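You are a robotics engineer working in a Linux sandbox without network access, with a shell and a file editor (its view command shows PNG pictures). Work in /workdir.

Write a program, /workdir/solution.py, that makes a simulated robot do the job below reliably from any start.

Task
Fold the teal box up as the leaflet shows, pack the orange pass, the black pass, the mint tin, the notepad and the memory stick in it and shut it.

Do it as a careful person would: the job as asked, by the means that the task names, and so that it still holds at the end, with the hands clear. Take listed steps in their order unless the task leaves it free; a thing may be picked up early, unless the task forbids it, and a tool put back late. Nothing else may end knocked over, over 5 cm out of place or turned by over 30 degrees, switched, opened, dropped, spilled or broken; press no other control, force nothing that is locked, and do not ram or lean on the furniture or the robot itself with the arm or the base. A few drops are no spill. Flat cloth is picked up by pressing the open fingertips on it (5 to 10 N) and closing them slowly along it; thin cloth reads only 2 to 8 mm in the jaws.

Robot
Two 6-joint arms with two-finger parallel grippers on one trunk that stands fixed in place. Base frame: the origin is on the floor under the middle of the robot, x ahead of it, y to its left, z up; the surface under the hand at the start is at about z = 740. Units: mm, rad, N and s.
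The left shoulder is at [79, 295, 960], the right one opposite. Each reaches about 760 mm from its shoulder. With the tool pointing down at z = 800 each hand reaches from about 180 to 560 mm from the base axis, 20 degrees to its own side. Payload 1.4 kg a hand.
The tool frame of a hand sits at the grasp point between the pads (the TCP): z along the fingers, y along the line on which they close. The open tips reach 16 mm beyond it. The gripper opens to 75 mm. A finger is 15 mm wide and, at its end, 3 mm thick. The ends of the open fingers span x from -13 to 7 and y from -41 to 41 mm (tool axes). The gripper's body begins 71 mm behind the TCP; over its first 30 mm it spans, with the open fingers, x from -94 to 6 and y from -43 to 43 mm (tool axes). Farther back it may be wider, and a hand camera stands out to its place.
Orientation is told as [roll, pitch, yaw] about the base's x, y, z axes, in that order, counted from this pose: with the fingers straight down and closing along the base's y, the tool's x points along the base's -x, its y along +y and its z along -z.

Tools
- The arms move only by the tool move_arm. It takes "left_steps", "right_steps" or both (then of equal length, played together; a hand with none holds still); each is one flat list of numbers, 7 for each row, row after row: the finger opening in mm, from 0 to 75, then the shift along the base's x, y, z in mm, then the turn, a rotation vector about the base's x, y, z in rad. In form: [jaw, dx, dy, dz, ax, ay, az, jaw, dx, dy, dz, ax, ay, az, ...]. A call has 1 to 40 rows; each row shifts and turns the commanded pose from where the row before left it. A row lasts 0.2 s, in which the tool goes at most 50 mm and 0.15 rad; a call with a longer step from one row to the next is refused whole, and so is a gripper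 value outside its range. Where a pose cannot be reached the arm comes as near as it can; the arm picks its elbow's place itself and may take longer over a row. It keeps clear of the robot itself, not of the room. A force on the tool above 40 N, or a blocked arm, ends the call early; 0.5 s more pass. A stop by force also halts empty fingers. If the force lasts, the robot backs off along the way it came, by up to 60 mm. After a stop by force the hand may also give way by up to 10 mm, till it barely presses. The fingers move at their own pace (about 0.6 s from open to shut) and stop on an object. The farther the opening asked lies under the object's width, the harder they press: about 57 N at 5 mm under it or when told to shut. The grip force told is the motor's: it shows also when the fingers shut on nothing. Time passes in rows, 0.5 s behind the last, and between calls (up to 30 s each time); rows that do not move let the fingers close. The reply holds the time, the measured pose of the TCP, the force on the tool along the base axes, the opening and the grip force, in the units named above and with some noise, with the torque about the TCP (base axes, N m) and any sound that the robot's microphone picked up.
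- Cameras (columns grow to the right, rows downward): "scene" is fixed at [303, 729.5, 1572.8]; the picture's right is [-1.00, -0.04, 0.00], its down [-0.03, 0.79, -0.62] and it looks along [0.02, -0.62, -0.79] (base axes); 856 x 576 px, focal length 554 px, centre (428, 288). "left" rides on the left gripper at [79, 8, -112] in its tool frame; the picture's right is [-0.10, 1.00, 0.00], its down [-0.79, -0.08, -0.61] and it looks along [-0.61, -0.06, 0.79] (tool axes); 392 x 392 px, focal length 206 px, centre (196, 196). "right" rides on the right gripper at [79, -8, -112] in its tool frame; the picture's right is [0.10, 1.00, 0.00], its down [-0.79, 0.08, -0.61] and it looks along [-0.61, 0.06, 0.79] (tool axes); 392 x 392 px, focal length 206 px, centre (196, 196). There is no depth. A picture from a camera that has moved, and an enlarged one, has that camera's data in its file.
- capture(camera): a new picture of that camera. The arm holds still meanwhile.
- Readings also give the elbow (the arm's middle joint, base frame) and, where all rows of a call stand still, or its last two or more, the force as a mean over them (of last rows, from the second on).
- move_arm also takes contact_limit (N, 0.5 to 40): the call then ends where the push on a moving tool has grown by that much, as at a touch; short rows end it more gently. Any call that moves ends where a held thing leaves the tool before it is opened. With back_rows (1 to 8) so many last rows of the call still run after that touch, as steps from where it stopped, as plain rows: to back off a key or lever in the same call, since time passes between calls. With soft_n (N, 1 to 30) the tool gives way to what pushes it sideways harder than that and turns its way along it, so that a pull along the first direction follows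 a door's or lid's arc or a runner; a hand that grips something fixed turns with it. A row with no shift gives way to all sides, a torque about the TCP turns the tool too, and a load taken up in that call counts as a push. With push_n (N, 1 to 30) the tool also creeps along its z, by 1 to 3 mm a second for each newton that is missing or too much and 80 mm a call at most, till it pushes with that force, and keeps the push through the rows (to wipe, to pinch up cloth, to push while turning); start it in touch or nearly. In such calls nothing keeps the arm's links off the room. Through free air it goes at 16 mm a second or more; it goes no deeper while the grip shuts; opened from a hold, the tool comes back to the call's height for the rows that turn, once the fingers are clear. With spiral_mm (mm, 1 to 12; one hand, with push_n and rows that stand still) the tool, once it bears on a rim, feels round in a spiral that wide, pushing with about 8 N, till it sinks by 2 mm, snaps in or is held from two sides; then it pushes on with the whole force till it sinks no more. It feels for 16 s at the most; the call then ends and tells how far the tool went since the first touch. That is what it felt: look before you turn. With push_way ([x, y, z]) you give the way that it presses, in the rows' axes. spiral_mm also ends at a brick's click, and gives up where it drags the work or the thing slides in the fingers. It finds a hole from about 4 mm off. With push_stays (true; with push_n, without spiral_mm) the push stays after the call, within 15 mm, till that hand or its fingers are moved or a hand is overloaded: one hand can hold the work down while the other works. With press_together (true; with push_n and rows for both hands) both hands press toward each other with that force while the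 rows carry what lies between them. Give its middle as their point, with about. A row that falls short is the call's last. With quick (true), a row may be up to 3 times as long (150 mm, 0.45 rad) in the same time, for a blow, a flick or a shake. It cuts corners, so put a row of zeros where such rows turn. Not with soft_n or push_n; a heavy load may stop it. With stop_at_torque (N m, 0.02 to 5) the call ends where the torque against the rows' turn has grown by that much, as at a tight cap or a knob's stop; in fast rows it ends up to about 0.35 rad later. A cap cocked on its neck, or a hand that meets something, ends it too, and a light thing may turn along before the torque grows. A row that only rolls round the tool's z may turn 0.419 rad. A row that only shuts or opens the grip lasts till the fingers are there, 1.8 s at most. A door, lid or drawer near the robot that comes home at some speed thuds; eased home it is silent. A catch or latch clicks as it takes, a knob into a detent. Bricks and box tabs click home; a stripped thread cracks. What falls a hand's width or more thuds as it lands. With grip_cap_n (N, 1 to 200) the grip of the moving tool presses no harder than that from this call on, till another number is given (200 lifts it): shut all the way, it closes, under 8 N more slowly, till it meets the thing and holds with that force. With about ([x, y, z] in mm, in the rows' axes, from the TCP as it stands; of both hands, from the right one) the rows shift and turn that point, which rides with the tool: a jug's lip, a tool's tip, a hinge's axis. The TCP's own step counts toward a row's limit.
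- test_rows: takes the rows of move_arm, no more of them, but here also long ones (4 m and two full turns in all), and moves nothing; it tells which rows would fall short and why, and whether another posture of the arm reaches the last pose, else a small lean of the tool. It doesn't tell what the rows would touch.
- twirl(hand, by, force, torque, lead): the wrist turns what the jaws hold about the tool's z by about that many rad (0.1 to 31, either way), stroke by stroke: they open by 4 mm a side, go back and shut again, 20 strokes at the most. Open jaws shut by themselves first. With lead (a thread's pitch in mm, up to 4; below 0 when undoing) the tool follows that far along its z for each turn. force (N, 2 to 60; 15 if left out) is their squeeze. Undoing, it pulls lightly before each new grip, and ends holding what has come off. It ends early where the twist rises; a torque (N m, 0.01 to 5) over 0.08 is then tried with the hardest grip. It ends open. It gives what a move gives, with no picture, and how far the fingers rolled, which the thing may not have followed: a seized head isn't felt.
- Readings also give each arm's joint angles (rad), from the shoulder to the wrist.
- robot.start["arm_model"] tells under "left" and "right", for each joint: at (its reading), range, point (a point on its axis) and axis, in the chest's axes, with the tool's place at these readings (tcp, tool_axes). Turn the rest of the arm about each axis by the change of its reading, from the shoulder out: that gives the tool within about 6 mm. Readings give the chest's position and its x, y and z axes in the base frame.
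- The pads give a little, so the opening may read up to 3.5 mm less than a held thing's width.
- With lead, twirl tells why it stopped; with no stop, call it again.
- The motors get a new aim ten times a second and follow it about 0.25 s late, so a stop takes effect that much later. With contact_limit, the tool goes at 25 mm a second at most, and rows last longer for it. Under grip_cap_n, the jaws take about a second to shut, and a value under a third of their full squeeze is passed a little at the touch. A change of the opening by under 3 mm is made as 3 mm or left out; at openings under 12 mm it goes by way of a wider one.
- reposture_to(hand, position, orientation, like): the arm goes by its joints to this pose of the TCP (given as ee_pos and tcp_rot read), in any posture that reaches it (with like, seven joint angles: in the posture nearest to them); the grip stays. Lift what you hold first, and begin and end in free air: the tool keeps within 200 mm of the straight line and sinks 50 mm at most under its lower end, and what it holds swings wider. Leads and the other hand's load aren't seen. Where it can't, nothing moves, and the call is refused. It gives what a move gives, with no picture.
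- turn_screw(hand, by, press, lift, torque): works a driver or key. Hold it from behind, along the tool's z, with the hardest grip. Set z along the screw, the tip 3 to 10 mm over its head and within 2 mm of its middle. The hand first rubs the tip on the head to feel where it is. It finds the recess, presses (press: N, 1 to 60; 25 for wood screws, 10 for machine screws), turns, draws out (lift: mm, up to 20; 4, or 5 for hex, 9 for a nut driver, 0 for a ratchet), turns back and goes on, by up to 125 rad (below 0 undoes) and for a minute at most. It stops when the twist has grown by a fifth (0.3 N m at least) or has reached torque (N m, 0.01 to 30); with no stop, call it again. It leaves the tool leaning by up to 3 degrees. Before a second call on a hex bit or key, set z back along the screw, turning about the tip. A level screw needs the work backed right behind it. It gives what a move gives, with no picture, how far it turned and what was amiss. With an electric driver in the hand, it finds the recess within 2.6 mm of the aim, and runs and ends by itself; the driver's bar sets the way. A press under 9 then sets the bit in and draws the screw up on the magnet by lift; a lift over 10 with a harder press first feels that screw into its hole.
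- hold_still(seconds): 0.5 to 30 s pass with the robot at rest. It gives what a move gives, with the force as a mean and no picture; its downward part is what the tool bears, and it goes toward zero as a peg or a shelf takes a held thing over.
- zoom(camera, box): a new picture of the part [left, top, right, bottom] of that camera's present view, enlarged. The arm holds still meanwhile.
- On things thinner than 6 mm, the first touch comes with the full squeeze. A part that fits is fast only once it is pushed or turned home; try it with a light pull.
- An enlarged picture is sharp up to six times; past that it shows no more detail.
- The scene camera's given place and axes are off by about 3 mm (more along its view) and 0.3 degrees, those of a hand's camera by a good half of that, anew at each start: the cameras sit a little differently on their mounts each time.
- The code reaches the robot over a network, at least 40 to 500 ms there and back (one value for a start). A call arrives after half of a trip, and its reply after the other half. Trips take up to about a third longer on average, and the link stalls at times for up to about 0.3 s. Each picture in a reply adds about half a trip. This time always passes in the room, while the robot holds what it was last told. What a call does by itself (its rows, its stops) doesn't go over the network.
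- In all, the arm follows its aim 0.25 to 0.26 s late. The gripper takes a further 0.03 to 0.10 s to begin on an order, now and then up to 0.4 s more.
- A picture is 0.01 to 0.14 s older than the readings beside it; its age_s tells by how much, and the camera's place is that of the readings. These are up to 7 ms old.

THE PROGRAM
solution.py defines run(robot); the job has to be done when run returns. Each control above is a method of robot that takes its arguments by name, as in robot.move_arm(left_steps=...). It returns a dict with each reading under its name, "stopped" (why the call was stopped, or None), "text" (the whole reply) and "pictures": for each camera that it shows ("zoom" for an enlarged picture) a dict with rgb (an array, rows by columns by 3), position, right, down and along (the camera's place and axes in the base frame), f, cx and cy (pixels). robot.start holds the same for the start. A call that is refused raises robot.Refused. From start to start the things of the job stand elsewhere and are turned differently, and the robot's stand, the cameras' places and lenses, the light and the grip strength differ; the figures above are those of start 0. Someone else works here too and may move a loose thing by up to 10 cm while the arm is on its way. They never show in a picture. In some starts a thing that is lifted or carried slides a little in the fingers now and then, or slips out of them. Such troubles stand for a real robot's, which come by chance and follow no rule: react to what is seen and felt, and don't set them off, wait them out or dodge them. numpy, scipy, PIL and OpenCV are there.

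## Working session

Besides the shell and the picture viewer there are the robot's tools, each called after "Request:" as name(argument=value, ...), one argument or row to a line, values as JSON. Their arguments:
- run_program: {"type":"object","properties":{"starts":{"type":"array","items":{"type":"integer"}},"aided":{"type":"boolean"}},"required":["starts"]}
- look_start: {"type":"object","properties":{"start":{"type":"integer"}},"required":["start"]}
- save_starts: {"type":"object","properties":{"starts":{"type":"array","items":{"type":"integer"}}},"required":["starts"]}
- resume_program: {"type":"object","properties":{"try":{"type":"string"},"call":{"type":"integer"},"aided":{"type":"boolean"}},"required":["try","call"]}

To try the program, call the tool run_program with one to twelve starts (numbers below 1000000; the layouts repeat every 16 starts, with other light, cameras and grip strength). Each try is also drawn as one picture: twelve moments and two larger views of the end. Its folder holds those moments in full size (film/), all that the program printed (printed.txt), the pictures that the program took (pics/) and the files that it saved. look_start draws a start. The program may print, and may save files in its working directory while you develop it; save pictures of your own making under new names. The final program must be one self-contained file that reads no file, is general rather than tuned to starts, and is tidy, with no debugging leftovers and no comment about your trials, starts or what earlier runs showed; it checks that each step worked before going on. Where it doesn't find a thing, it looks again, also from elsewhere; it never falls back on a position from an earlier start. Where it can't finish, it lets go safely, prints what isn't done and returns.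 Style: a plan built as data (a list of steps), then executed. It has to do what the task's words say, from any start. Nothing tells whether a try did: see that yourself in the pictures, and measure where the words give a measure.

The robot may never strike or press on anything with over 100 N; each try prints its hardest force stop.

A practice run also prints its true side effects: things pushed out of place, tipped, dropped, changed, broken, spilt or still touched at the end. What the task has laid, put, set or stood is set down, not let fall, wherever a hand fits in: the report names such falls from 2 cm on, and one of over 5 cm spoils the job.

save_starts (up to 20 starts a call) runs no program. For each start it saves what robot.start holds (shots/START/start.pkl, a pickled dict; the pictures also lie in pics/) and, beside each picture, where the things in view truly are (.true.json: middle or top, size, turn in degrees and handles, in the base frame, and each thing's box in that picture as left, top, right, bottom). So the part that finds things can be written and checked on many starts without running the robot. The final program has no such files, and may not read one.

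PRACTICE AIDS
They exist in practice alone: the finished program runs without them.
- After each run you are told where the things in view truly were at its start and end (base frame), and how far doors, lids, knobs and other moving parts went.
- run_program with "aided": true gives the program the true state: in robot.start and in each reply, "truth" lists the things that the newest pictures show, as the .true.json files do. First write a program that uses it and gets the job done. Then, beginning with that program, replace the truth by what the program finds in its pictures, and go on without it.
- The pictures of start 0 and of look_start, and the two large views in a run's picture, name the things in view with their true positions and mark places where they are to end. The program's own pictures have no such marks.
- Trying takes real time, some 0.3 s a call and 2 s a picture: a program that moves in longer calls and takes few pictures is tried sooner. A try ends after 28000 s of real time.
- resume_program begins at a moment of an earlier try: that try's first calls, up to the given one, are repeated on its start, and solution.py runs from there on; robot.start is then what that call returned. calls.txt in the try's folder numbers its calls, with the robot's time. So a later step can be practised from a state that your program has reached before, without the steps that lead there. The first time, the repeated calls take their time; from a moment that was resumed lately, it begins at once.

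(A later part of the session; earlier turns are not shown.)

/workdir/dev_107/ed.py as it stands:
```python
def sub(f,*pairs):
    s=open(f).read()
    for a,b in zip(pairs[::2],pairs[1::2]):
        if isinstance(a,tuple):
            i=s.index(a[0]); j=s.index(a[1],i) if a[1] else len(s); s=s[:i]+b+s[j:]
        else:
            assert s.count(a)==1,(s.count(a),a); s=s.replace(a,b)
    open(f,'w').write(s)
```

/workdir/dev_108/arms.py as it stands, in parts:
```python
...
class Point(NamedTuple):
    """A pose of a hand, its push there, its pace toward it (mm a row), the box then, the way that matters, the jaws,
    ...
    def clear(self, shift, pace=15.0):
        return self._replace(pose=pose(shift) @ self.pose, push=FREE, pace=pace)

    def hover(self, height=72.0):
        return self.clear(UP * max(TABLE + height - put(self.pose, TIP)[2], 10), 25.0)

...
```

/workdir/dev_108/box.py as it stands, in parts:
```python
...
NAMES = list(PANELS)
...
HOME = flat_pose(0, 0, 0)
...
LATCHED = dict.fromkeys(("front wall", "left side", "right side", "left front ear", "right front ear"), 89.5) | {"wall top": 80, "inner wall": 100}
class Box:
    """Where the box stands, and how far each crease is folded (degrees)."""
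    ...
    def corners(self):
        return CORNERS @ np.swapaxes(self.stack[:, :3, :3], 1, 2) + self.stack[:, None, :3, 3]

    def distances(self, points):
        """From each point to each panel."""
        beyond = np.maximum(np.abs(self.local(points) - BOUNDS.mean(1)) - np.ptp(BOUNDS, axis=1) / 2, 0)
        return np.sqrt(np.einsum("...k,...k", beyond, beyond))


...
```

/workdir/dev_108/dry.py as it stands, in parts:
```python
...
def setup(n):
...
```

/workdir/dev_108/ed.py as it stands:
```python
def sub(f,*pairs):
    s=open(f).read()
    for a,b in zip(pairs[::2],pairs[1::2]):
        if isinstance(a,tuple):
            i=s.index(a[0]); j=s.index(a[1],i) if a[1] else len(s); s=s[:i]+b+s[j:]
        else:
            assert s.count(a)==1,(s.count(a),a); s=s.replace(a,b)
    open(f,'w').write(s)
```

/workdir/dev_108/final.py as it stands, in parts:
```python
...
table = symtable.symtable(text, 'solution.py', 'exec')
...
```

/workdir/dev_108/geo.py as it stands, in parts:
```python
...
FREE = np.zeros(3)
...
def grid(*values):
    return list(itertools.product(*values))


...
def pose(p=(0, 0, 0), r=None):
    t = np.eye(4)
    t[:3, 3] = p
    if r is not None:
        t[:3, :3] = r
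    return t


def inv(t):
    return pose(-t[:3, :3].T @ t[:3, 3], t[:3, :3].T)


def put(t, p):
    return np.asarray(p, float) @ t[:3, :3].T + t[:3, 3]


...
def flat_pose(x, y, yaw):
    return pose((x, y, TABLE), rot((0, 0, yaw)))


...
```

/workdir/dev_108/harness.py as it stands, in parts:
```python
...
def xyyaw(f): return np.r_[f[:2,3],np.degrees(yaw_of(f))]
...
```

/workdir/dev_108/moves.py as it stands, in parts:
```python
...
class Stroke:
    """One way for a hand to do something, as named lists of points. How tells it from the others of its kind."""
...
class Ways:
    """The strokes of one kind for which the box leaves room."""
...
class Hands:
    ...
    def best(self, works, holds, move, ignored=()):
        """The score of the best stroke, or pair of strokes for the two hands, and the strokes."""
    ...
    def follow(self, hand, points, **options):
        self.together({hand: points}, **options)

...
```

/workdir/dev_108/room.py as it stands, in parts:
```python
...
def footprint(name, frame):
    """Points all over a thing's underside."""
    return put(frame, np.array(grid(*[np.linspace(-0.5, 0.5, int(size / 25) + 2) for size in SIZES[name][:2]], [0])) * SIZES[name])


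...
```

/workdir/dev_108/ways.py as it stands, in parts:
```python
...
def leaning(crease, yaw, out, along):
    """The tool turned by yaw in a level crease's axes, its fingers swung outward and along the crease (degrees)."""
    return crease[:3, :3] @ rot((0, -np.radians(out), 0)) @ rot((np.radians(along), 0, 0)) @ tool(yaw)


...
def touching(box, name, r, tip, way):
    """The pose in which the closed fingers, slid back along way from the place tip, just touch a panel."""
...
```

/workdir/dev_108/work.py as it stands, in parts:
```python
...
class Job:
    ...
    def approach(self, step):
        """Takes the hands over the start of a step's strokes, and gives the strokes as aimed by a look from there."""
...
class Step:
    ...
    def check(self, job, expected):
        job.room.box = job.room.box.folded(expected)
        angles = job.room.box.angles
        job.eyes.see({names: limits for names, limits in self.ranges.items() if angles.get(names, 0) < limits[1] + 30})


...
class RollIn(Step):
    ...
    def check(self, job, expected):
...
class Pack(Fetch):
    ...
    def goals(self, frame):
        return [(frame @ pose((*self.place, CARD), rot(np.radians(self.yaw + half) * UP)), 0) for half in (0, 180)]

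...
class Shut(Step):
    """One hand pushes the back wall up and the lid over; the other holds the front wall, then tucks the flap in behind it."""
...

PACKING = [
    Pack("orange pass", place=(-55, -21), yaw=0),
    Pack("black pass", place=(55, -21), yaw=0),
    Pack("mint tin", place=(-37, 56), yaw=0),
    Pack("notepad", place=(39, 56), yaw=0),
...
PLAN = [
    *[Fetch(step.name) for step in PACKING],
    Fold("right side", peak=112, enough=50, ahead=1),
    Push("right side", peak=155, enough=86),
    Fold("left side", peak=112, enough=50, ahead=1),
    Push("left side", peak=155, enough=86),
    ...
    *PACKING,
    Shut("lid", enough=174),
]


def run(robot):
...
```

```bash
cd /workdir/dev; cat look.py; cat harness.py exp.py res.py dry.py
```

```text
# ---------------------------------------------------------------- looking

class Eyes:
    """Keeps the room as the cameras show it."""

    def __init__(self, hands):
        self.hands, self.body, self.room = hands, hands.body, hands.room
        self.wide = View(self.body.robot.start["pictures"]["scene"])
        self.off = dict.fromkeys(HANDS, np.eye(4))

    def take(self, camera, points=None):
        """A picture that is ready for matching; the scene's is enlarged to some points."""
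        crop = None
        if camera == "scene" and points is not None:
            px, size = self.wide.project(points).reshape(-1, 2), vec(*self.wide.teal.shape[::-1])
            half = size * np.clip(((np.ptp(px, axis=0) + 50) / size).max(), 0.25, 1) / 2
            middle = np.clip((px.min(0) + px.max(0)) / 2, half, size - half)
            crop = np.r_[middle - half, middle + half].round().tolist()
        view = self.body.look(camera, crop)
        keep(self.hands, camera, view)  # DEV
        prepare(view, [balls(arm, arm.now(), arm.width)[0] for arm in self.body.arm.values()], self.room.box)
        view.camera = camera
        if camera == "scene":
            view.pivot, view.spread = view.pose[:3, 3].copy(), np.repeat((0.5, 0.0008), 3)
        else:
            view.pivot, view.spread = put(self.body.arm[camera].now(), TIP), np.repeat((1.8, 0.007), 3)
        return view

    def visit(self, hand, target, away=220, swing=0):
        """Takes a hand to where its camera sees a point from above, and gives that picture; None where it can't."""
        arm, options = self.hands.arm[hand], []
        for yaw, lean, more in grid((0, -25, 25, -50, 50, -80, 80), (0, 15, 30, 45), (0, 50, 110)):
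            heading = bearing(arm, target)
            goal = looking(arm, target, tool(heading + swing + yaw, lean, heading), away + more)
            centres, inside = balls(arm, goal, 75)
            room = min(1, self.room.score(centres, inside), box_room(centres, self.room.box) / 3)
            options.append((room - abs(yaw) / 300 - lean / 150 - more / 400, room, goal))
        _, room, goal = max(options, key=score_of)
        if room < 0.3:
            return None
        other = self.hands.arm[OTHER[hand]]
        crowded = apart(balls(arm, goal, 75)[0], balls(other, other.goal, 75)[0]).min() < 70
        (self.hands.only if crowded else self.hands.arrive)({hand: goal}, {hand: 75})
        return self.take(hand)

    def survey(self):
        """Finds the blank, the errors of the scene camera and of the arms, the leaflet and the loose things."""
        for camera in ("scene", *HANDS) * 2:
            self.hands.only()
            view = self.take(camera) if camera == "scene" else self.visit(camera, vec(400, 0, TABLE), 400)
            blank, share = find_blank(view) if view else (None, 0)
            if share < 0.25:
                continue
            self.room.box = blank
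            self.hands.only()
            view = self.take("scene", blank.corners())
            self.room.box = blank = locate(view, blank if camera == "scene" else search(blank, [view], {}), (0.01, 1e-5))[0]
            self.body.scene = locate(view, blank, (3, 0.005))[1] @ self.body.scene
            world(blank)  # DEV
            ahead = [self.calibrate(hand) for hand in HANDS]
            if all(ahead):
                break
        else:
            raise Trouble("the flat box wasn't found")
        leaflet = find_leaflet(ahead + [self.take("scene")], blank)
        if leaflet is not None:
            self.room.things["leaflet"] = leaflet
        self.seek(list(LOOKS))
        for name in LOOKS:
            self.inspect(name)
        self.room.edge = min(blank.frame[0, 3] - 160, *(frame[0, 3] - 30 for frame in self.room.things.values()))
        across = [frame[1, 3] for frame in self.room.things.values()]
        self.room.span = min(across) - 60, max(across) + 60
        say("survey edge", round(self.room.edge), *[f"{k[:3]}{xyyaw(f).round()}" for k, f in self.room.things.items()])

    def calibrate(self, hand):
        """Learns an arm's errors from pictures of the flat blank. If they agree, gives a picture of what lies beyond it."""
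        arm, shots, view = self.hands.arm[hand], [], None
        for goal in survey_poses(arm, self.room):
            self.hands.arrive({hand: goal}, {hand: 75})
            shot = self.take(hand)
            edges = match_outline(shot, self.room.box)
            if edges:
                shots.append((shot, edges))
                if len(shots) in (1, 3):
                    fit_arm(arm, shots)
        while len(shots) > 4 and not view:
            misfit = fit_arm(arm, shots)
            shots.pop(misfit.argmax())
            if misfit.max() < 0.8:
                self.hands.arrive({hand: pose((330, 230 * arm.side, 1010), tool(-20 * arm.side, 48, -20 * arm.side))})
                view = self.take(hand)
        self.hands.only()
        return view

    def spot(self, name, view, least=0.68, misses=()):
        """Notes where a picture shows a thing; places of misses count less. Gives the likeness, or 0 where that is too little.
        Among the box's shadows, a poor match can only confirm the place at which the thing was laid."""
        known, options = self.room.things.get(name), [(0, None)]
        for likeness, frame in candidates(view, name, self.room.box) if view else ():
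            if likeness > 0.8 or name not in self.room.laid or min(frame[2, 3], known[2, 3]) == TABLE:
                options.append((likeness - 0.07 * sum(distance(frame, miss, 0) < 30 for miss in misses), frame))
            elif distance(frame, known, 0) < 25:
                options.append((likeness + 0.15, known))
        likeness, frame = max(options, key=score_of)
        if likeness > least:
            self.room.things[name] = frame
        if view: spotted(name, view, likeness, frame)  # DEV
        return likeness * (likeness > least)

    def seek(self, names, misses=()):
        """Looks for things from more and more places, till all are found."""
        def pictures():
            self.hands.only(jaws=dict.fromkeys(HANDS, 75))
            yield from map(self.take, ("scene", *HANDS))
            box = self.room.box
            for hand in HANDS:
                yield self.visit(hand, box.frame[:3, 3], 280)
            for (x, y), (hand, arm) in grid([(560, 400), (330, 420), (560, 120), (280, 120), (450, 600)], self.hands.arm.items()):
                yield self.visit(hand, vec(x, y * arm.side, TABLE), 330)

        for view in pictures():
            names = [name for name in names if not self.spot(name, view, misses=misses)]
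            if not names:
                return
        raise Trouble(f"the {' and the '.join(names)} can't be found")

    def inspect(self, name):
        """Finds a thing, and makes sure of it by a close look."""
        misses = []
        for _ in range(6):
            likeness = 0
            for swing in (0, 40, -40):
                place = self.room.things[name][:3, 3]
                if likeness <= 0.78 and (likeness or misses or not swing):
                    likeness = self.spot(name, self.visit(nearer(place), place, 200, swing), likeness or 0.68) or likeness
            if likeness:
                return
            misses.append(self.room.things[name])
            self.seek([name], misses[1:])
        raise Trouble(f"the {name} can't be made out")

    def see(self, ranges=None, visits=4):
        """Brings the box up to date. Ranges are the limits of the angles that may have changed much."""
        ranges, box = ranges or {}, self.room.box
        loose = [name for names in ranges for name in np.atleast_1d(names)]
        fast = {"back wall", "lid", *["front wall"] * int(box.angles["front wall"] < 3)} - set(loose) | set(LATCHED if box.latched else ())
        spread = np.r_[25, 25, 8, [0.2 if name in fast else 25 if name in loose else 1.5 if abs(box.angles[name]) < 3 else 3 for name in NAMES[1:]]]
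        near = [hand for hand, arm in self.body.arm.items() if distance(arm.goal, self.hands.park[hand]) > 50]
        views = [self.take(camera, box.corners()) for camera in near + ["scene"]]
        for visit in range(visits + 1):
            found, covariance, corrections, sought, seen = fit(search(box, views, ranges), box, spread, views)
            unsure = [names for names in ranges if not settled(found, np.atleast_1d(names), covariance, sought, seen)]
            lost = seen.sum() < max(40, 0.5 * sought.sum())
            saw(found, views, ranges, covariance, corrections, sought, seen)  # DEV
            self.room.box = found
            if visit == visits or not lost and (not unsure or visit >= 2):
                break
            panel = "floor" if lost else np.atleast_1d(unsure[0])[-1]
            target = found.corners()[NAMES.index(panel)].mean(0)
            view = self.visit((nearer(target), OTHER[nearer(target)])[visit % 2], target, 290 if lost else 210, 40 * (visit // 2))
            views += [view] * bool(view)
        self.off |= {view.camera: inv(correction) for view, correction in zip(views, corrections)}

    def move_for(self, hand, planned=HOME):
        """What takes strokes from where they were planned to the box, as this hand has to aim at it."""
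        return self.off[hand] @ self.room.box.frame @ inv(planned)


def settled(box, names, covariance, sought, seen):
    """Whether the pictures tell well enough how far these creases are folded together."""
    pick = np.isin(NAMES, names)
    weights, angle = np.r_[0, 0, pick], sum(box.angles[name] for name in names)
    matters = 1 if "ear" in names[0] or angle > 40 else 0.5
    return np.sqrt(weights @ covariance @ weights) * matters < 3.5 and seen[pick].sum() >= 0.4 * sought[pick].sum()


def bearing(arm, point):
    return np.degrees(np.arctan2(point[1] - 300 * arm.side, point[0] - 60))


def stretch(frame):
    """How far a place lies from the nearer shoulder."""
    return np.hypot(frame[0, 3] - 60, abs(frame[1, 3]) - 300)


def nearer(point):
    return "left" if point[1] > 0 else "right"

import pickle, os, sys, time, traceback
np.set_printoptions(precision=1, suppress=True, linewidth=220)
SHORT={'left side':'Ls','right side':'Rs','left front ear':'Lf','right front ear':'Rf','left back ear':'Lb','right back ear':'Rb','front wall':'F','wall top':'T','inner wall':'I','back wall':'B','lid':'Lid','left lid wing':'Lw','right lid wing':'Rw','lid flap':'Fl'}
class Spy:
    """dev wrapper: counts calls, logs"""
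    def __init__(self, robot, n=0):
        self.r=robot; self.n=n; self.start=robot.start; self.Refused=robot.Refused; self.truth=robot.start.get('truth'); self.log=[]
    def __getattr__(self, name):
        def call(**kw):
            self.n+=1
            r=getattr(self.r,name)(**kw)
            self.truth=r.get('truth',self.truth)
            self.log.append((self.n,name,kw,{k:v for k,v in r.items() if k!='pictures'}))
            for k,p in r.get('pictures',{}).items():
                self.last=p
            return r
        return call
    def __getstate__(self): return {}
    def __setstate__(self,s): pass
SPY=None
LOG=None
def say(*a):
    print(f'[{SPY.n}]',*a,file=LOG,flush=True)
def tstate():
    if not SPY.truth: return ''
    T={t['name']:t for t in SPY.truth}; b=T.get('teal box')
    return (f"box {b['centre']} y{b['yaw']:.0f} t{b['tilt']} " if b else '')+' '.join(f"{s}{T['teal box '+n]['now']:.0f}" for n,s in SHORT.items() if 'teal box '+n in T)
import types
def _mod():
    m=types.ModuleType('solmod'); sys.modules['solmod']=m
    for n,c in list(globals().items()):
        if isinstance(c,type) and c.__module__ in ('<run_path>','solution','solmod','__main__'): c.__module__='solmod'; setattr(m,n,c)
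def checkpoint(name,state):
    pickle.dump((SPY.n,state),open(f'ck_{name}.pkl','wb')); say('CHECKPOINT',name)
def begin(robot,resume=None):
    global SPY,LOG
    LOG=open('log.txt','w'); _mod()
    SPY=Spy(robot)
    if resume:
        SPY.n,state=pickle.load(open('/workdir/runs/'+resume,'rb'))
        return state
def true_box(truth,box):
    T={t['name']:t for t in truth}
    ang={n:T['teal box '+n]['now'] for n in NAMES if 'teal box '+n in T}
    box=box.folded(ang)
    if 'teal box lid' in T and 'teal box back wall' not in T:
        box=box.folded({'back wall':np.degrees(np.arcsin(np.clip((T['teal box lid']['pivot'][2]-741.5)/52.8,-1,1)))})
    local=Box(np.eye(4),box.angles)
    A=[local.creases[n][:2,3] for n in ang]; B=[T['teal box '+n]['pivot'][:2] for n in ang]
    if 'teal box' in T: A.append((0,0)); B.append(T['teal box']['centre'][:2])
    A,B=np.array(A),np.array(B); frame=box.frame
    if len(A)>2:
        a,b=A-A.mean(0),B-B.mean(0)
        yaw=np.arctan2((a[:,0]*b[:,1]-a[:,1]*b[:,0]).sum(),(a*b).sum())
        frame=flat_pose(*(B.mean(0)-rot((0,0,yaw))[:2,:2]@A.mean(0)),yaw)
    return Box(frame,box.angles),ang
def run(robot):
    t=time.process_time()
    try:
        main(robot)
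    except Exception:
        LOG.write(''.join(traceback.format_exc().splitlines(True)[-9:])); print('EXC')
    finally:
        say('END cpu',round(time.process_time()-t),'clock',SPY.log[-1][3].get('clock') if SPY.log else 0)
        pickle.dump(SPY.log,open('calls.pkl','wb')); [pickle.dump(VIEWS[k:k+60],open(f'views{k//60:02d}.pkl','wb')) for k in range(0,len(VIEWS),60)]; LOG.close()
VIEWS=[]
def keep(hands,camera,view):
    picture=dict(SPY.last); picture['rgb']=cv2.imencode('.jpg',np.asarray(picture['rgb'])[...,:3],[cv2.IMWRITE_JPEG_QUALITY,95,cv2.IMWRITE_JPEG_SAMPLING_FACTOR,cv2.IMWRITE_JPEG_SAMPLING_FACTOR_444])[1]
    VIEWS.append(dict(n=SPY.n,camera=camera,picture=picture,pose=view.pose,truth=SPY.truth,frame=hands.room.box.frame,angles=hands.room.box.angles,things=dict(hands.room.things),
                      arms=[balls(a,a.now(),a.width)[0] for a in hands.arm.values()],tips={h:put(a.now(),TIP) for h,a in hands.arm.items()}))
def xyyaw(f): return np.r_[f[:2,3],np.degrees(yaw_of(f))]
WORLD=[np.eye(4)]
def world(box): WORLD[0]=box.frame@inv(true_box(SPY.truth,box)[0].frame) if SPY.truth else np.eye(4)
def tangle(name):
    T={t['name']:t for t in SPY.truth or []}
    return T.get('teal box '+name,{}).get('now')
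def lstate():
    T={t['name']:t for t in SPY.truth or []}; b=T.get('teal box'); l=T.get('teal box lid')
    return (f"{b['centre'][:2]} t{b['tilt']} " if b else '')+(f"pz{l['pivot']} " if l and 'teal box back wall' not in T else '')+' '.join(f"{SHORT[n]}{T['teal box '+n]['now']:.0f}" for n in ('back wall','lid','left lid wing','right lid wing','lid flap','wall top') if 'teal box '+n in T)
def ints(a): return ','.join(str(int(round(x))) for x in a)
def saw(box,views,ranges,cov,corrections,sought,seen):
    out=[' see',''.join(v.camera[0] for v in views),f'{seen.sum()}/{sought.sum()}',ints(xyyaw(box.frame))]
    ang={}
    if SPY.truth:
        tb,ang=true_box([t for v in VIEWS[-len(views):] for t in v['truth']],box)
        out.append('e'+ints(gap(WORLD[0]@tb.frame,box.frame)[[0,1,5]]*(1,1,57)))
    out+=[v.camera[0]+ints(put(c,v.pivot)-v.pivot) for v,c in zip(views,corrections) if v.camera!='scene']
    groups=[tuple(np.atleast_1d(k)) for k in ranges]
    for g in groups+[g for g in [(n,) for n in NAMES[1:] if n not in FRONT[1:]]+[FRONT[1:]] if g not in groups]:
        w=np.r_[0,0,np.isin(NAMES,g)]; a=sum(box.angles[n] for n in g); t=sum(ang[n] for n in g) if all(n in ang for n in g) else None
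        if g in groups or t is not None and abs(t-a)>5: out.append(f"{SHORT[g[0]]}{a:.0f}~{np.sqrt(w@cov@w):.0f}"+(f"({t:.0f})" if t is not None else '')+('!' if t is not None and abs(t-a)>8 else ''))
    say(*out)
def spotted(name,view,s,frame):
    T={t['name']:t for t in SPY.truth or []}.get(name)
    if frame is not None and s>.5: say('  spot',name[:3],view.camera[0],round(s,2),ints(xyyaw(frame)),'e'+ints((inv(WORLD[0])@frame)[:2,3]-T['centre'][:2])+f" z{T['centre'][2]:.0f}" if T else '')
STOP=[None]
def stage(job,plan):
    k=len(PLAN)-len(plan); pickle.dump((SPY.n,(job,plan,WORLD[0])),open(f'ck_{k}.pkl','wb'))
    say('STEP',k,type(plan[0]).__name__,plan[0].name,'t',round(job.body.reply['clock']),'cpu',round(time.process_time()))
    return k==STOP[0]

RESUME=None; STOP[0]=None; CALL=None
def main(robot):
    if RESUME:
        job,_,WORLD[0]=begin(robot,f"{RESUME[0]}/ck_{RESUME[1]}.pkl"); job.body.robot=SPY; K=RESUME[1]; plan=copy.deepcopy(PLAN); job.done=plan[:K]; plan=plan[K:]
        if CALL:
            SPY.n=CALL; job.body.take(robot.start)
            for h,a in job.body.arm.items(): a.jaw=a.width; job.body.anchor(h)
            job.body.wait(20); plan[0].check(job,{})
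    else:
        begin(robot); job=Job(SPY); plan=copy.deepcopy(PLAN); job.eyes.survey()
    execute(job,plan)
import sys,re,os,glob
# python res.py [RUN K] [stop=K]
a=[x for x in sys.argv[1:] if '=' not in x]; stop=[x[5:] for x in sys.argv[1:] if 'stop=' in x]; call=[x[5:] for x in sys.argv[1:] if 'call=' in x]
s=open('/workdir/dev/exp.py').read()
s=re.sub(r'RESUME=.*',f"RESUME={(a[0],int(a[1])) if a else None}; STOP[0]={stop[0] if stop else None}; CALL={call[0] if call else None}",s,count=1)
open('/workdir/dev/exp.py','w').write(s); os.system('sh /workdir/dev/build.sh')
if a: os.system(f"grep 'STEP {a[1]} ' /workdir/runs/{a[0]}/log.txt")
from load import *
from lay import truth
LEAF={0:(648,12,-12),1:(620,76,-9),2:(720,-5,0),3:(650,-93,-12),4:(780,-47,12),5:(616,-37,3),6:(740,50,3),7:(686,-58,-15),8:(645,-190,-4),9:(660,-9,-6),10:(698,155,-6),11:(635,184,-3),12:(600,-80,14),13:(586,120,2),14:(656,135,0),15:(635,-25,3)}
def setup(n):
    class R: start=pickle.load(open(f'../shots/{n}/start.pkl','rb'))
    job=Job(R); T=truth(n); room=job.room
    F=lambda k: flat_pose(*T[k]['centre'][:2],np.radians(T[k]['yaw']))
    room.box=Box(F('teal box')); room.things={k:F(k) for k in LOOKS}
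    x,y,a=LEAF[n]; room.things['leaflet']=flat_pose(x,y,np.radians(a))@pose(r=rot((0,np.radians(27),0)))
    room.edge=min(room.box.frame[0,3]-160,*(f[0,3]-30 for f in room.things.values()))
    ac=[f[1,3] for f in room.things.values()]; room.span=min(ac)-60,max(ac)+60
    return job
def dry(n):
    job=setup(n); room=job.room; out=[]; m.say=lambda *a: 0
    def carry(name,goals):
        s,st=job.hands.best(carries(room.box,name,room.things[name],goals),None,np.eye(4),[k for k,f in room.things.items() if f[2,3]>TABLE]) if goals else (0,[])
        if st: room.things[name]=st[0].how[1]
        out.append(f"{name[:3]}{'>' if st and st[0].how[1][2,3]==TABLE else ''}{s*100:.0f}"); return bool(st)
    def slide(frame):
        for name in room.in_the_way(job.path_to(frame)[1:]): job.bring(name,job.path_to(frame))
        if room.in_the_way(job.path_to(frame)[1:],3): out.append('BLOCKED')
        boxes=job.path_to(frame)
        s,_=job.hands.best(presses("lid", grid((-60, 0, 60), (200, 275)), boxes, 9, 4),presses("floor", grid((-55, 0, 55), (-45, 10)), boxes, 9, 4), np.eye(4))
        out.append(f'[{ints(xyyaw(frame))}:{s*100:.0f}]'); room.box=boxes[-1]
    job.carry=carry; job.hands.arrive=job.hands.follow=lambda *a,**k: 0; job.slide=slide; t=time.time()
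    for k,step in enumerate(PLAN):
        job.content,job.ahead=.55,PLAN[k+1:k+1+step.ahead]
        if isinstance(step,Fetch):
            for _ in range(3):
                if step.lack(room)<=0: break
                if isinstance(step,Pack) and carry(step.name,step.goals(room.box.frame)): room.laid.add(step.name); continue
                job.carry=carry; job.hands.arrive=job.hands.follow=lambda *a,**k: 0; f=room.things[step.name]; job.bring(step.name); out.append('bring'+ints(xyyaw(room.things[step.name])[:2]))
            continue
        try: job.settle(step); s=job.hands.best(*step.ways(Box(HOME,room.box.angles),room),room.box.frame@inv(HOME))[0]
        except Trouble: s=-1
        out.append(f"{SHORT[step.name]}{s*100:.0f}"); room.box=room.box.folded(step.result)
    print(n,*out,f'{time.time()-t:.0f}s',flush=True)
if __name__=='__main__':
    for n in sys.argv[1].split(','): dry(int(n))
```

```bash
cd /workdir/dev; for d in ../runs/108_start*; do echo ${d##*start}; sed -n '/  91 /,$p' $d/log.txt | cut -c1-150 | tail -n +2; done; grep -n "class Point" -A48 arms.py; cat load.py
```

```text
214
[794]  see lrs 380/512 408,19,-20 e2,2,0 l1,2,-1 r0,-4,1 B180~0 B90~0 Lid90~1(93)
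[796] END cpu 78 clock 1702.8
312
[665]  see lrs 426/558 366,-73,-7 e1,2,0 l-2,5,2 r1,-4,1 B180~5 B89~0 Lid91~5(94) Fl91~3(86)
[667]  see lrsr 447/586 366,-73,-7 e2,0,0 l-1,5,2 r1,-5,1 r0,0,3 B180~1(182) B89~0(88) Lid92~1(94) Fl91~3(86)
[669] END cpu 66 clock 1581.2
313
[798]  see lrs 389/593 363,-64,-13 e1,2,0 l1,5,0 r0,-2,1 B180~1 B92~0 Lid88~1(92)
[800] END cpu 75 clock 1655.7
314
[735]  see lrs 392/524 359,90,178 e1,-1,0 l1,4,0 r-1,-6,0 B180~0 B89~0 Lid91~1(92)
[737]  see lrsr 469/645 359,90,178 e2,1,0 l1,4,0 r-1,-6,0 r-1,1,2 B180~0(180) B89~0(88) Lid91~1(92)
[740]  see lrsrl 511/694 359,90,178 e2,1,0 l1,4,0 r-1,-6,0 r-1,1,2 l0,-1,1 B180~0(180) B89~0(88) Lid91~1(92)
[741] END cpu 79 clock 1748.8
315
[735]  see lrs 398/538 380,-37,-1 e1,0,0 l-2,6,0 r2,-4,1 B179~4 B94~1 Lid85~4(94)!
[737]  see lrsr 463/627 379,-37,-1 e0,-1,0 l-2,6,0 r1,-5,1 r3,0,0 B183~25(182) B92~1(88) Lid91~25(94)
[740]  see lrsrl 539/735 379,-37,-1 e0,-1,0 l-2,7,0 r1,-5,1 r2,0,1 l2,-2,0 B180~1(182) B91~1(88) Lid89~1(94)
[741] END cpu 76 clock 1590.2
316
[714]  see lrs 403/547 365,-122,-1 e1,0,0 l-1,5,1 r2,-4,0 B179~3 B92~1 Lid87~4(93)
[716]  see lrsr 542/705 365,-122,-1 e1,-1,0 l-2,5,1 r2,-4,1 r2,0,-1 B179~0(181) B91~1(88) Lid88~1(93)
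[718] END cpu 72 clock 1552.9
317
[778]  see lrs 421/549 366,-71,0 e1,0,0 l-2,4,0 r1,-4,0 B182~4 B94~1 Lid88~4(94) Fl91~3(86)
[780]  see lrsr 507/645 367,-71,0 e2,-1,0 l-1,4,0 r0,-5,1 r0,0,1 B182~1(182) B89~1(88) Lid93~1(94) Fl91~3(86)
[782] END cpu 75 clock 1642.7
318
[884]  see lrs 315/473 356,-28,-14 e-1,-1,0 l0,5,0 r-1,-4,0 B181~1 B92~1 Lid89~2(92)
[886]  see lrsl 393/574 357,-27,-14 e-1,-1,0 l1,5,0 r-1,-3,1 l-1,-1,1 B181~1(180) B91~1(88) Lid90~2(92)
[888] END cpu 87 clock 1930.7
324
[947]  see lrs 356/495 400,-28,-7 e5,0,0 l1,4,1 r1,-4,1 B181~1(180) B90~0(88) Lid91~1(92)
[949]  see lrsl 454/609 399,-28,-7 e4,0,0 l1,4,1 r1,-4,1 l2,1,2 B180~1(180) B90~0(88) Lid91~1(92)
[951] END cpu 89 clock 1978.8
326
[874]  see lrs 293/371 404,-15,-19 e2,3,0 l1,2,-1 r0,-3,1 B180~0 B90~1 Lid90~1(93)
[876]  see lrsl 404/500 404,-16,-19 e1,1,0 l1,2,-1 r0,-3,1 l0,1,3 B180~0(182) B90~1(88) Lid90~1(93)
[878] END cpu 84 clock 1761.0
330
[801]  see lrs 359/477 359,88,178 e6,-1,0 l2,4,1 r1,-4,1 B181~1 B88~0 Lid92~1(92)
[803] END cpu 81 clock 1689.7
334
[756]  see lrs 248/416 413,-7,-12 e4,4,-1 l2,5,-2 r1,-1,1 B189~2 B95~1 Lid95~2(93)
[758]  see lrsl 338/528 416,-10,-11 e6,0,0 l3,5,-1 r2,-4,1 l-2,3,3 B182~7(182) B92~1(88) Lid90~7(93)
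[761]  see lrsll 423/618 412,-10,-11 e2,0,0 l1,4,-1 r-1,-5,1 l-6,2,3 l-2,1,3 B181~1(182) B89~1(88) Lid92~2(93)
[762] END cpu 75 clock 1695.3
115:class Point(NamedTuple):
116-    """A pose of a hand, its push there, its pace toward it (mm a row), the box then, the way that matters, the jaws,
117-    and the point of the tool that pushes."""
118-    pose: np.ndarray
119-    push: np.ndarray = FREE
120-    pace: float = 15.0
121-    box: object = None
122-    way: np.ndarray = FREE
123-    jaw: float = None
124-    contact: np.ndarray = TIP
125-
126-    def placed(self, move):
127-        return self._replace(pose=move @ self.pose, push=move[:3, :3] @ self.push, way=move[:3, :3] @ self.way)
128-
129-    def clear(self, shift, pace=15.0):
130-        return self._replace(pose=pose(shift) @ self.pose, push=FREE, pace=pace)
131-
132-    def hover(self, height=72.0):
133-        return self.clear(UP * max(TABLE + height - put(self.pose, TIP)[2], 10), 25.0)
134-
135-    def landing(self):
136-        return [self.clear(9 * UP), self.clear(FREE, 3), self]
137-
138-    def lifting(self):
139-        return [self.clear(FREE, 8), self.clear(9 * UP)]
140-
141-
142-class Body:
143-    """Moves both arms through true poses and takes pictures."""
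144-
145-    def __init__(self, robot):
146-        self.robot = robot
147-        self.arm = {hand: Arm(hand, robot.start) for hand in HANDS}
148-        self.reply = robot.start
149-        self.heard = ""
150-        self.scene = np.eye(4)
151-
152-    def move(self, paths, **options):
153-        """Takes each hand through its list of points. Returns why it was stopped, or None."""
154-        plans = {hand: self.arm[hand].plan(path) for hand, path in paths.items()}
155-        doubts = 1
156-        while any(plans.values()):
157-            count = min(max(map(len, plans.values())), 40)
158-            chunks = {hand: ([self.arm[hand].state()] + plan)[:count + 1] for hand, plan in plans.items()}
159-            chunks = {hand: (chunk + chunk[-1:] * count)[:count + 1] for hand, chunk in chunks.items()}
160-            before = {hand: [arm.state()] * (count + 1) for hand, arm in self.arm.items()}
161-            self.take(self.robot.move_arm(**options, **{
162-                hand + "_steps": [round(float(x), 5) for a, b in zip(chunk, chunk[1:]) for x in (b[3], *gap(a[0], b[0]))]
163-                for hand, chunk in chunks.items()}))
import sys,pickle,types,glob,json,time
import numpy as np
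PARTS=open('/workdir/dev/build.sh').read().split('cat ')[1].split(' >')[0].split()
m=types.ModuleType('solmod'); sys.modules['solmod']=m
exec(compile(''.join(open('/workdir/dev/'+p).read() for p in PARTS),'/workdir/solution.py','exec'),m.__dict__)
m.say=lambda *a: print(*a)
globals().update({k:v for k,v in m.__dict__.items() if not k.startswith('__')})
from tools import sheet
np.set_printoptions(precision=1,suppress=True,linewidth=200)
def views(run):
    V=[v for f in sorted(glob.glob(glob.glob(f'/workdir/runs/{run}')[0]+'/views*.pkl')) for v in pickle.load(open(f,'rb'))]
    return V
def rgb(v): return cv2.imdecode(v['picture']['rgb'],1)
def mkview(v):
    w=View(v['picture']|{'rgb':rgb(v)}); w.pose=v['pose']; prepare(w,v['arms'],Box(v['frame'],v['angles']))
    if v['camera']=='scene': w.pivot,w.spread=w.pose[:3,3].copy(),np.repeat((.5,.0008),3)
    else: w.pivot,w.spread=v['tips'][v['camera']],np.repeat((1.8,.007),3)
    return w
```

```bash
cd /workdir/dev; cat > /tmp/e.py <<'EOF'
from ed import sub
sub('work.py','''

PACKING = [
''','''

class SetBack(Step):
    """The open fingers push the shut box by its near side till all of it stands on the table."""
    result, ranges, tries = {}, Shut.ranges, 3

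    def lack(self, room):
        return room.edge - room.box.corners()[..., 0].min() - self.enough

    def ways(self, box, room):
        facing, strokes = room.box.frame[0, 0], []
        side = "left side" if facing > 0 else "right side"
        inward = -box.creases[side][:3, 0]
        shift = inward * min((self.lack(room) + 25) / abs(facing), 120)
        after = Box(pose(shift) @ box.frame, box.angles)
        for yaw, lean in grid((0, 180), (0, 12, 24, 36)):
            r = leaning(box.creases[side], yaw, -lean, 0)
            met = Point(touching(box, side, r, put(box.poses[side], (24, 0, 0)), -inward), FREE, 5, box)
            first, last = met.clear(-15 * inward), met.clear(shift, 5)._replace(box=after)
            back = last.clear(-15 * inward, 8)
            strokes.append(Stroke(70, NAMES, yaw / 600 + abs(lean - 12) / 150, (yaw, lean), come=[first.hover(100), first],
                                  push=[met, last], leave=[back, back.hover(100)]))
        return Ways(strokes), None

    def do(self, job):
        (work,) = job.approach(self)
        job.hands.follow(work.hand, work.come + work.push + work.leave)
        self.check(job, self.result)


PACKING = [
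''','''    Shut("lid", enough=174),
''','''    Shut("lid", enough=174),
    SetBack("box", enough=12),
    Shut("lid", enough=170),
''')
EOF
./py /tmp/e.py; python res.py; cat > /tmp/d.py <<'EOF'
from dry import *
E={0:[(368,-56,0)],1:[(399,-68,2)],2:[(386,-67,0)],3:[(370,-127,0)],4:[(423,-3,2),(395,31,-10),(400,-28,-7)],5:[(385,-33,0)],6:[(423,-5,1),(400,-13,-20),(408,19,-20)],7:[(355,-63,-11)],8:[(361,-72,-8)],9:[(340,-40,-20),(363,-64,-13)],10:[(362,81,179)],11:[(365,-15,-10)],12:[(361,-66,-1)],13:[(363,-75,0)],14:[(348,-32,-21),(356,-28,-14),(413,-7,-12)],15:[(364,-62,0)]}
for n,fs in E.items():
    job=setup(n); room=job.room
    for x,y,a in fs:
        room.box=Box(flat_pose(x,y,np.radians(a)),dict.fromkeys(NAMES[1:],90.)|LATCHED)
        for p in PACKING: room.things[p.name]=p.goals(room.box.frame)[0][0]
        s=PLAN[-2]; lack=s.lack(room)
        if lack>0:
            w=s.ways(Box(HOME,room.box.angles),room); sc,st=job.hands.best(*w,room.box.frame@inv(HOME))
            after=Box(room.box.frame@inv(HOME)@w[0].strokes[0].parts['push'][1].box.frame,room.box.angles)
            print(n,x,y,a,'edge',room.edge,'lack',round(lack),len(w[0].strokes),round(sc,2),[(k.hand,k.how) for k in st],xyyaw(after.frame),'leaf',after.distances(footprint('leaflet',room.things['leaflet'])).min().round())
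        else: print(n,x,y,a,'edge',room.edge,'lack',round(lack))
EOF
./py /tmp/d.py
```

```text
Traceback (most recent call last):
  File "/tmp/d.py", line 1, in <module>
    from dry import *
  File "/workdir/dev/dry.py", line 2, in <module>
    from lay import truth
  File "/tmp/lay.py", line 18, in <module>
    cv2.polylines(im,[px(put(flat_pose(360,-50,0),np.c_[OUTLINE,0*OUTLINE[:,0]]))],True,(255,255,0),1)
                                                        ^^^^^^^
NameError: name 'OUTLINE' is not defined
```

```bash
cd /workdir/dev; mv /tmp/d.py dry_back.py; ./py dry_back.py
```

```text
0 368 -56 0 edge 205.0 lack -67
1 399 -68 2 edge 242.0 lack -58
2 386 -67 0 edge 259.0 lack -31
3 370 -127 0 edge 214.0 lack -60
4 423 -3 2 edge 362.0 lack 38 8 -0.01 [('left', (180, 0))] [486.2  -0.8   2. ] leaf 153.0
4 395 31 -10 edge 362.0 lack 78 8 -1.0 [] [497.5  12.9 -10. ] leaf 126.0
4 400 -28 -7 edge 362.0 lack 69 8 -1.0 [] [493.5 -39.5  -7. ] leaf 144.0
5 385 -33 0 edge 197.0 lack -92
6 423 -5 1 edge 349.0 lack 24 8 -0.01 [('left', (180, 0))] [471.6  -4.2   1. ] leaf 157.0
6 400 -13 -20 edge 349.0 lack 70 8 0.17 [('right', (0, 0))] [495.3 -47.7 -20. ] leaf 111.0
6 408 19 -20 edge 349.0 lack 62 8 0.39 [('right', (0, 0))] [495.3 -12.8 -20. ] leaf 109.0
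7 355 -63 -11 edge 276.0 lack 33 8 -1.0 [] [412.8 -74.2 -11. ] leaf 143.0
8 361 -72 -8 edge 226.0 lack -27
9 340 -40 -20 edge 285.0 lack 66 8 -1.0 [] [431.3 -73.2 -20. ] leaf 91.0
9 363 -64 -13 edge 285.0 lack 36 8 -1.0 [] [424.2 -78.1 -13. ] leaf 107.0
10 362 81 179 edge 265.0 lack 1 8 -1.0 [] [387.6  80.6 179. ] leaf 183.0
11 365 -15 -10 edge 166.0 lack -88
12 361 -66 -1 edge 241.0 lack -22
13 363 -75 0 edge 222.0 lack -45
14 348 -32 -21 edge 294.0 lack 68 8 -1.0 [] [441.2 -67.8 -21. ] leaf 78.0
14 356 -28 -14 edge 294.0 lack 53 8 -1.0 [] [434.3 -47.5 -14. ] leaf 92.0
14 413 -7 -12 edge 294.0 lack -6
15 364 -62 0 edge 244.0 lack -24
```

```bash
cd /workdir/dev; cat > /tmp/e.py <<'EOF'
from ed import sub
sub('work.py','The open fingers push the shut box','One hand pushes the shut box','''        for yaw, lean in grid((0, 180), (0, 12, 24, 36)):
            r = leaning(box.creases[side], yaw, -lean, 0)
''','''        for how in grid((-120, -90, -60, -30, 30, 60, 90, 120), (0, 8, 16), (-15, 0, 15)):
            yaw, lean, tilt = how
            r = leaning(box.creases[side], yaw, -lean, tilt)
''','''Stroke(70, NAMES, yaw / 600 + abs(lean - 12) / 150, (yaw, lean), come''','''Stroke(0, NAMES, (16 - lean + abs(tilt)) / 150, how, come''',
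'put(box.poses[side], (24, 0, 0))','put(box.poses[side], (28, 0, 0))')
EOF
./py /tmp/e.py; python res.py; ./py dry_back.py | grep leaf
```

```text
4 423 -3 2 edge 362.0 lack 38 72 1.0 [('left', (90, 16, 0))] [486.2  -0.8   2. ] leaf 153.0
4 395 31 -10 edge 362.0 lack 78 72 0.95 [('right', (-90, 8, 0))] [497.5  12.9 -10. ] leaf 126.0
4 400 -28 -7 edge 362.0 lack 69 72 1.0 [('right', (-90, 16, 0))] [493.5 -39.5  -7. ] leaf 144.0
6 423 -5 1 edge 349.0 lack 24 72 1.0 [('left', (90, 16, 0))] [471.6  -4.2   1. ] leaf 157.0
6 400 -13 -20 edge 349.0 lack 70 72 1.0 [('left', (120, 16, 0))] [495.3 -47.7 -20. ] leaf 111.0
6 408 19 -20 edge 349.0 lack 62 72 1.0 [('left', (120, 16, 0))] [495.3 -12.8 -20. ] leaf 109.0
7 355 -63 -11 edge 276.0 lack 33 72 -0.08 [('left', (-120, 0, 15))] [412.8 -74.2 -11. ] leaf 143.0
9 340 -40 -20 edge 285.0 lack 66 72 -0.11 [('left', (-120, 0, 15))] [431.3 -73.2 -20. ] leaf 91.0
9 363 -64 -13 edge 285.0 lack 36 72 0.26 [('right', (-90, 0, 0))] [424.2 -78.1 -13. ] leaf 107.0
10 362 81 179 edge 265.0 lack 1 72 -0.01 [('right', (-90, 0, 0))] [387.6  80.6 179. ] leaf 183.0
14 348 -32 -21 edge 294.0 lack 68 72 0.1 [('right', (-90, 0, 15))] [441.2 -67.8 -21. ] leaf 78.0
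14 356 -28 -14 edge 294.0 lack 53 72 0.08 [('left', (-120, 0, 15))] [434.3 -47.5 -14. ] leaf 92.0
```

```bash
cd /workdir/dev; cat > /tmp/e.py <<'EOF'
from ed import sub
sub('work.py','(0, 8, 16), (-15, 0, 15)):','(-14, -4, 6, 16), (-15, 0, 15)):')
EOF
./py /tmp/e.py; python res.py; ./py dry_back.py | grep leaf; grep -h "STEP 37" ../runs/108_start{324,326,318,313}/log.txt; ls ../runs/108_start324 | head -60 | tr '\n' ' '
```

```text
4 423 -3 2 edge 362.0 lack 38 96 1.0 [('left', (90, 16, 0))] [486.2  -0.8   2. ] leaf 153.0
4 395 31 -10 edge 362.0 lack 78 96 0.93 [('left', (120, 6, 0))] [497.5  12.9 -10. ] leaf 126.0
4 400 -28 -7 edge 362.0 lack 69 96 1.0 [('right', (-90, 16, 0))] [493.5 -39.5  -7. ] leaf 144.0
6 423 -5 1 edge 349.0 lack 24 96 1.0 [('left', (90, 16, 0))] [471.6  -4.2   1. ] leaf 157.0
6 400 -13 -20 edge 349.0 lack 70 96 1.0 [('left', (120, 16, 0))] [495.3 -47.7 -20. ] leaf 111.0
6 408 19 -20 edge 349.0 lack 62 96 1.0 [('left', (120, 16, 0))] [495.3 -12.8 -20. ] leaf 109.0
7 355 -63 -11 edge 276.0 lack 33 96 0.43 [('right', (-90, -14, 0))] [412.8 -74.2 -11. ] leaf 143.0
9 340 -40 -20 edge 285.0 lack 66 96 0.15 [('right', (-90, -14, 0))] [431.3 -73.2 -20. ] leaf 91.0
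9 363 -64 -13 edge 285.0 lack 36 96 0.8 [('right', (-90, -14, 0))] [424.2 -78.1 -13. ] leaf 107.0
10 362 81 179 edge 265.0 lack 1 96 0.5 [('left', (90, -14, 0))] [387.6  80.6 179. ] leaf 183.0
14 348 -32 -21 edge 294.0 lack 68 96 0.51 [('right', (-90, -14, 0))] [441.2 -67.8 -21. ] leaf 78.0
14 356 -28 -14 edge 294.0 lack 53 96 0.56 [('right', (-90, -14, 0))] [434.3 -47.5 -14. ] leaf 92.0
[911] STEP 37 Shut lid t 1885 cpu 87
[833] STEP 37 Shut lid t 1666 cpu 81
[825] STEP 37 Shut lid t 1776 cpu 82
[773] STEP 37 Shut lid t 1586 cpu 73
calls.pkl calls.txt ck_0.pkl ck_1.pkl ck_10.pkl ck_11.pkl ck_12.pkl ck_13.pkl ck_14.pkl ck_15.pkl ck_16.pkl ck_17.pkl ck_18.pkl ck_19.pkl ck_2.pkl ck_20.pkl ck_21.pkl ck_22.pkl ck_23.pkl ck_24.pkl ck_25.pkl ck_26.pkl ck_27.pkl ck_28.pkl ck_29.pkl ck_3.pkl ck_30.pkl ck_31.pkl ck_32.pkl ck_33.pkl ck_34.pkl ck_35.pkl ck_36.pkl ck_37.pkl ck_4.pkl ck_5.pkl ck_6.pkl ck_7.pkl ck_8.pkl ck_9.pkl film film.png log.txt pics printed.txt solution.py views00.pkl views01.pkl views02.pkl views03.pkl views04.pkl 
```

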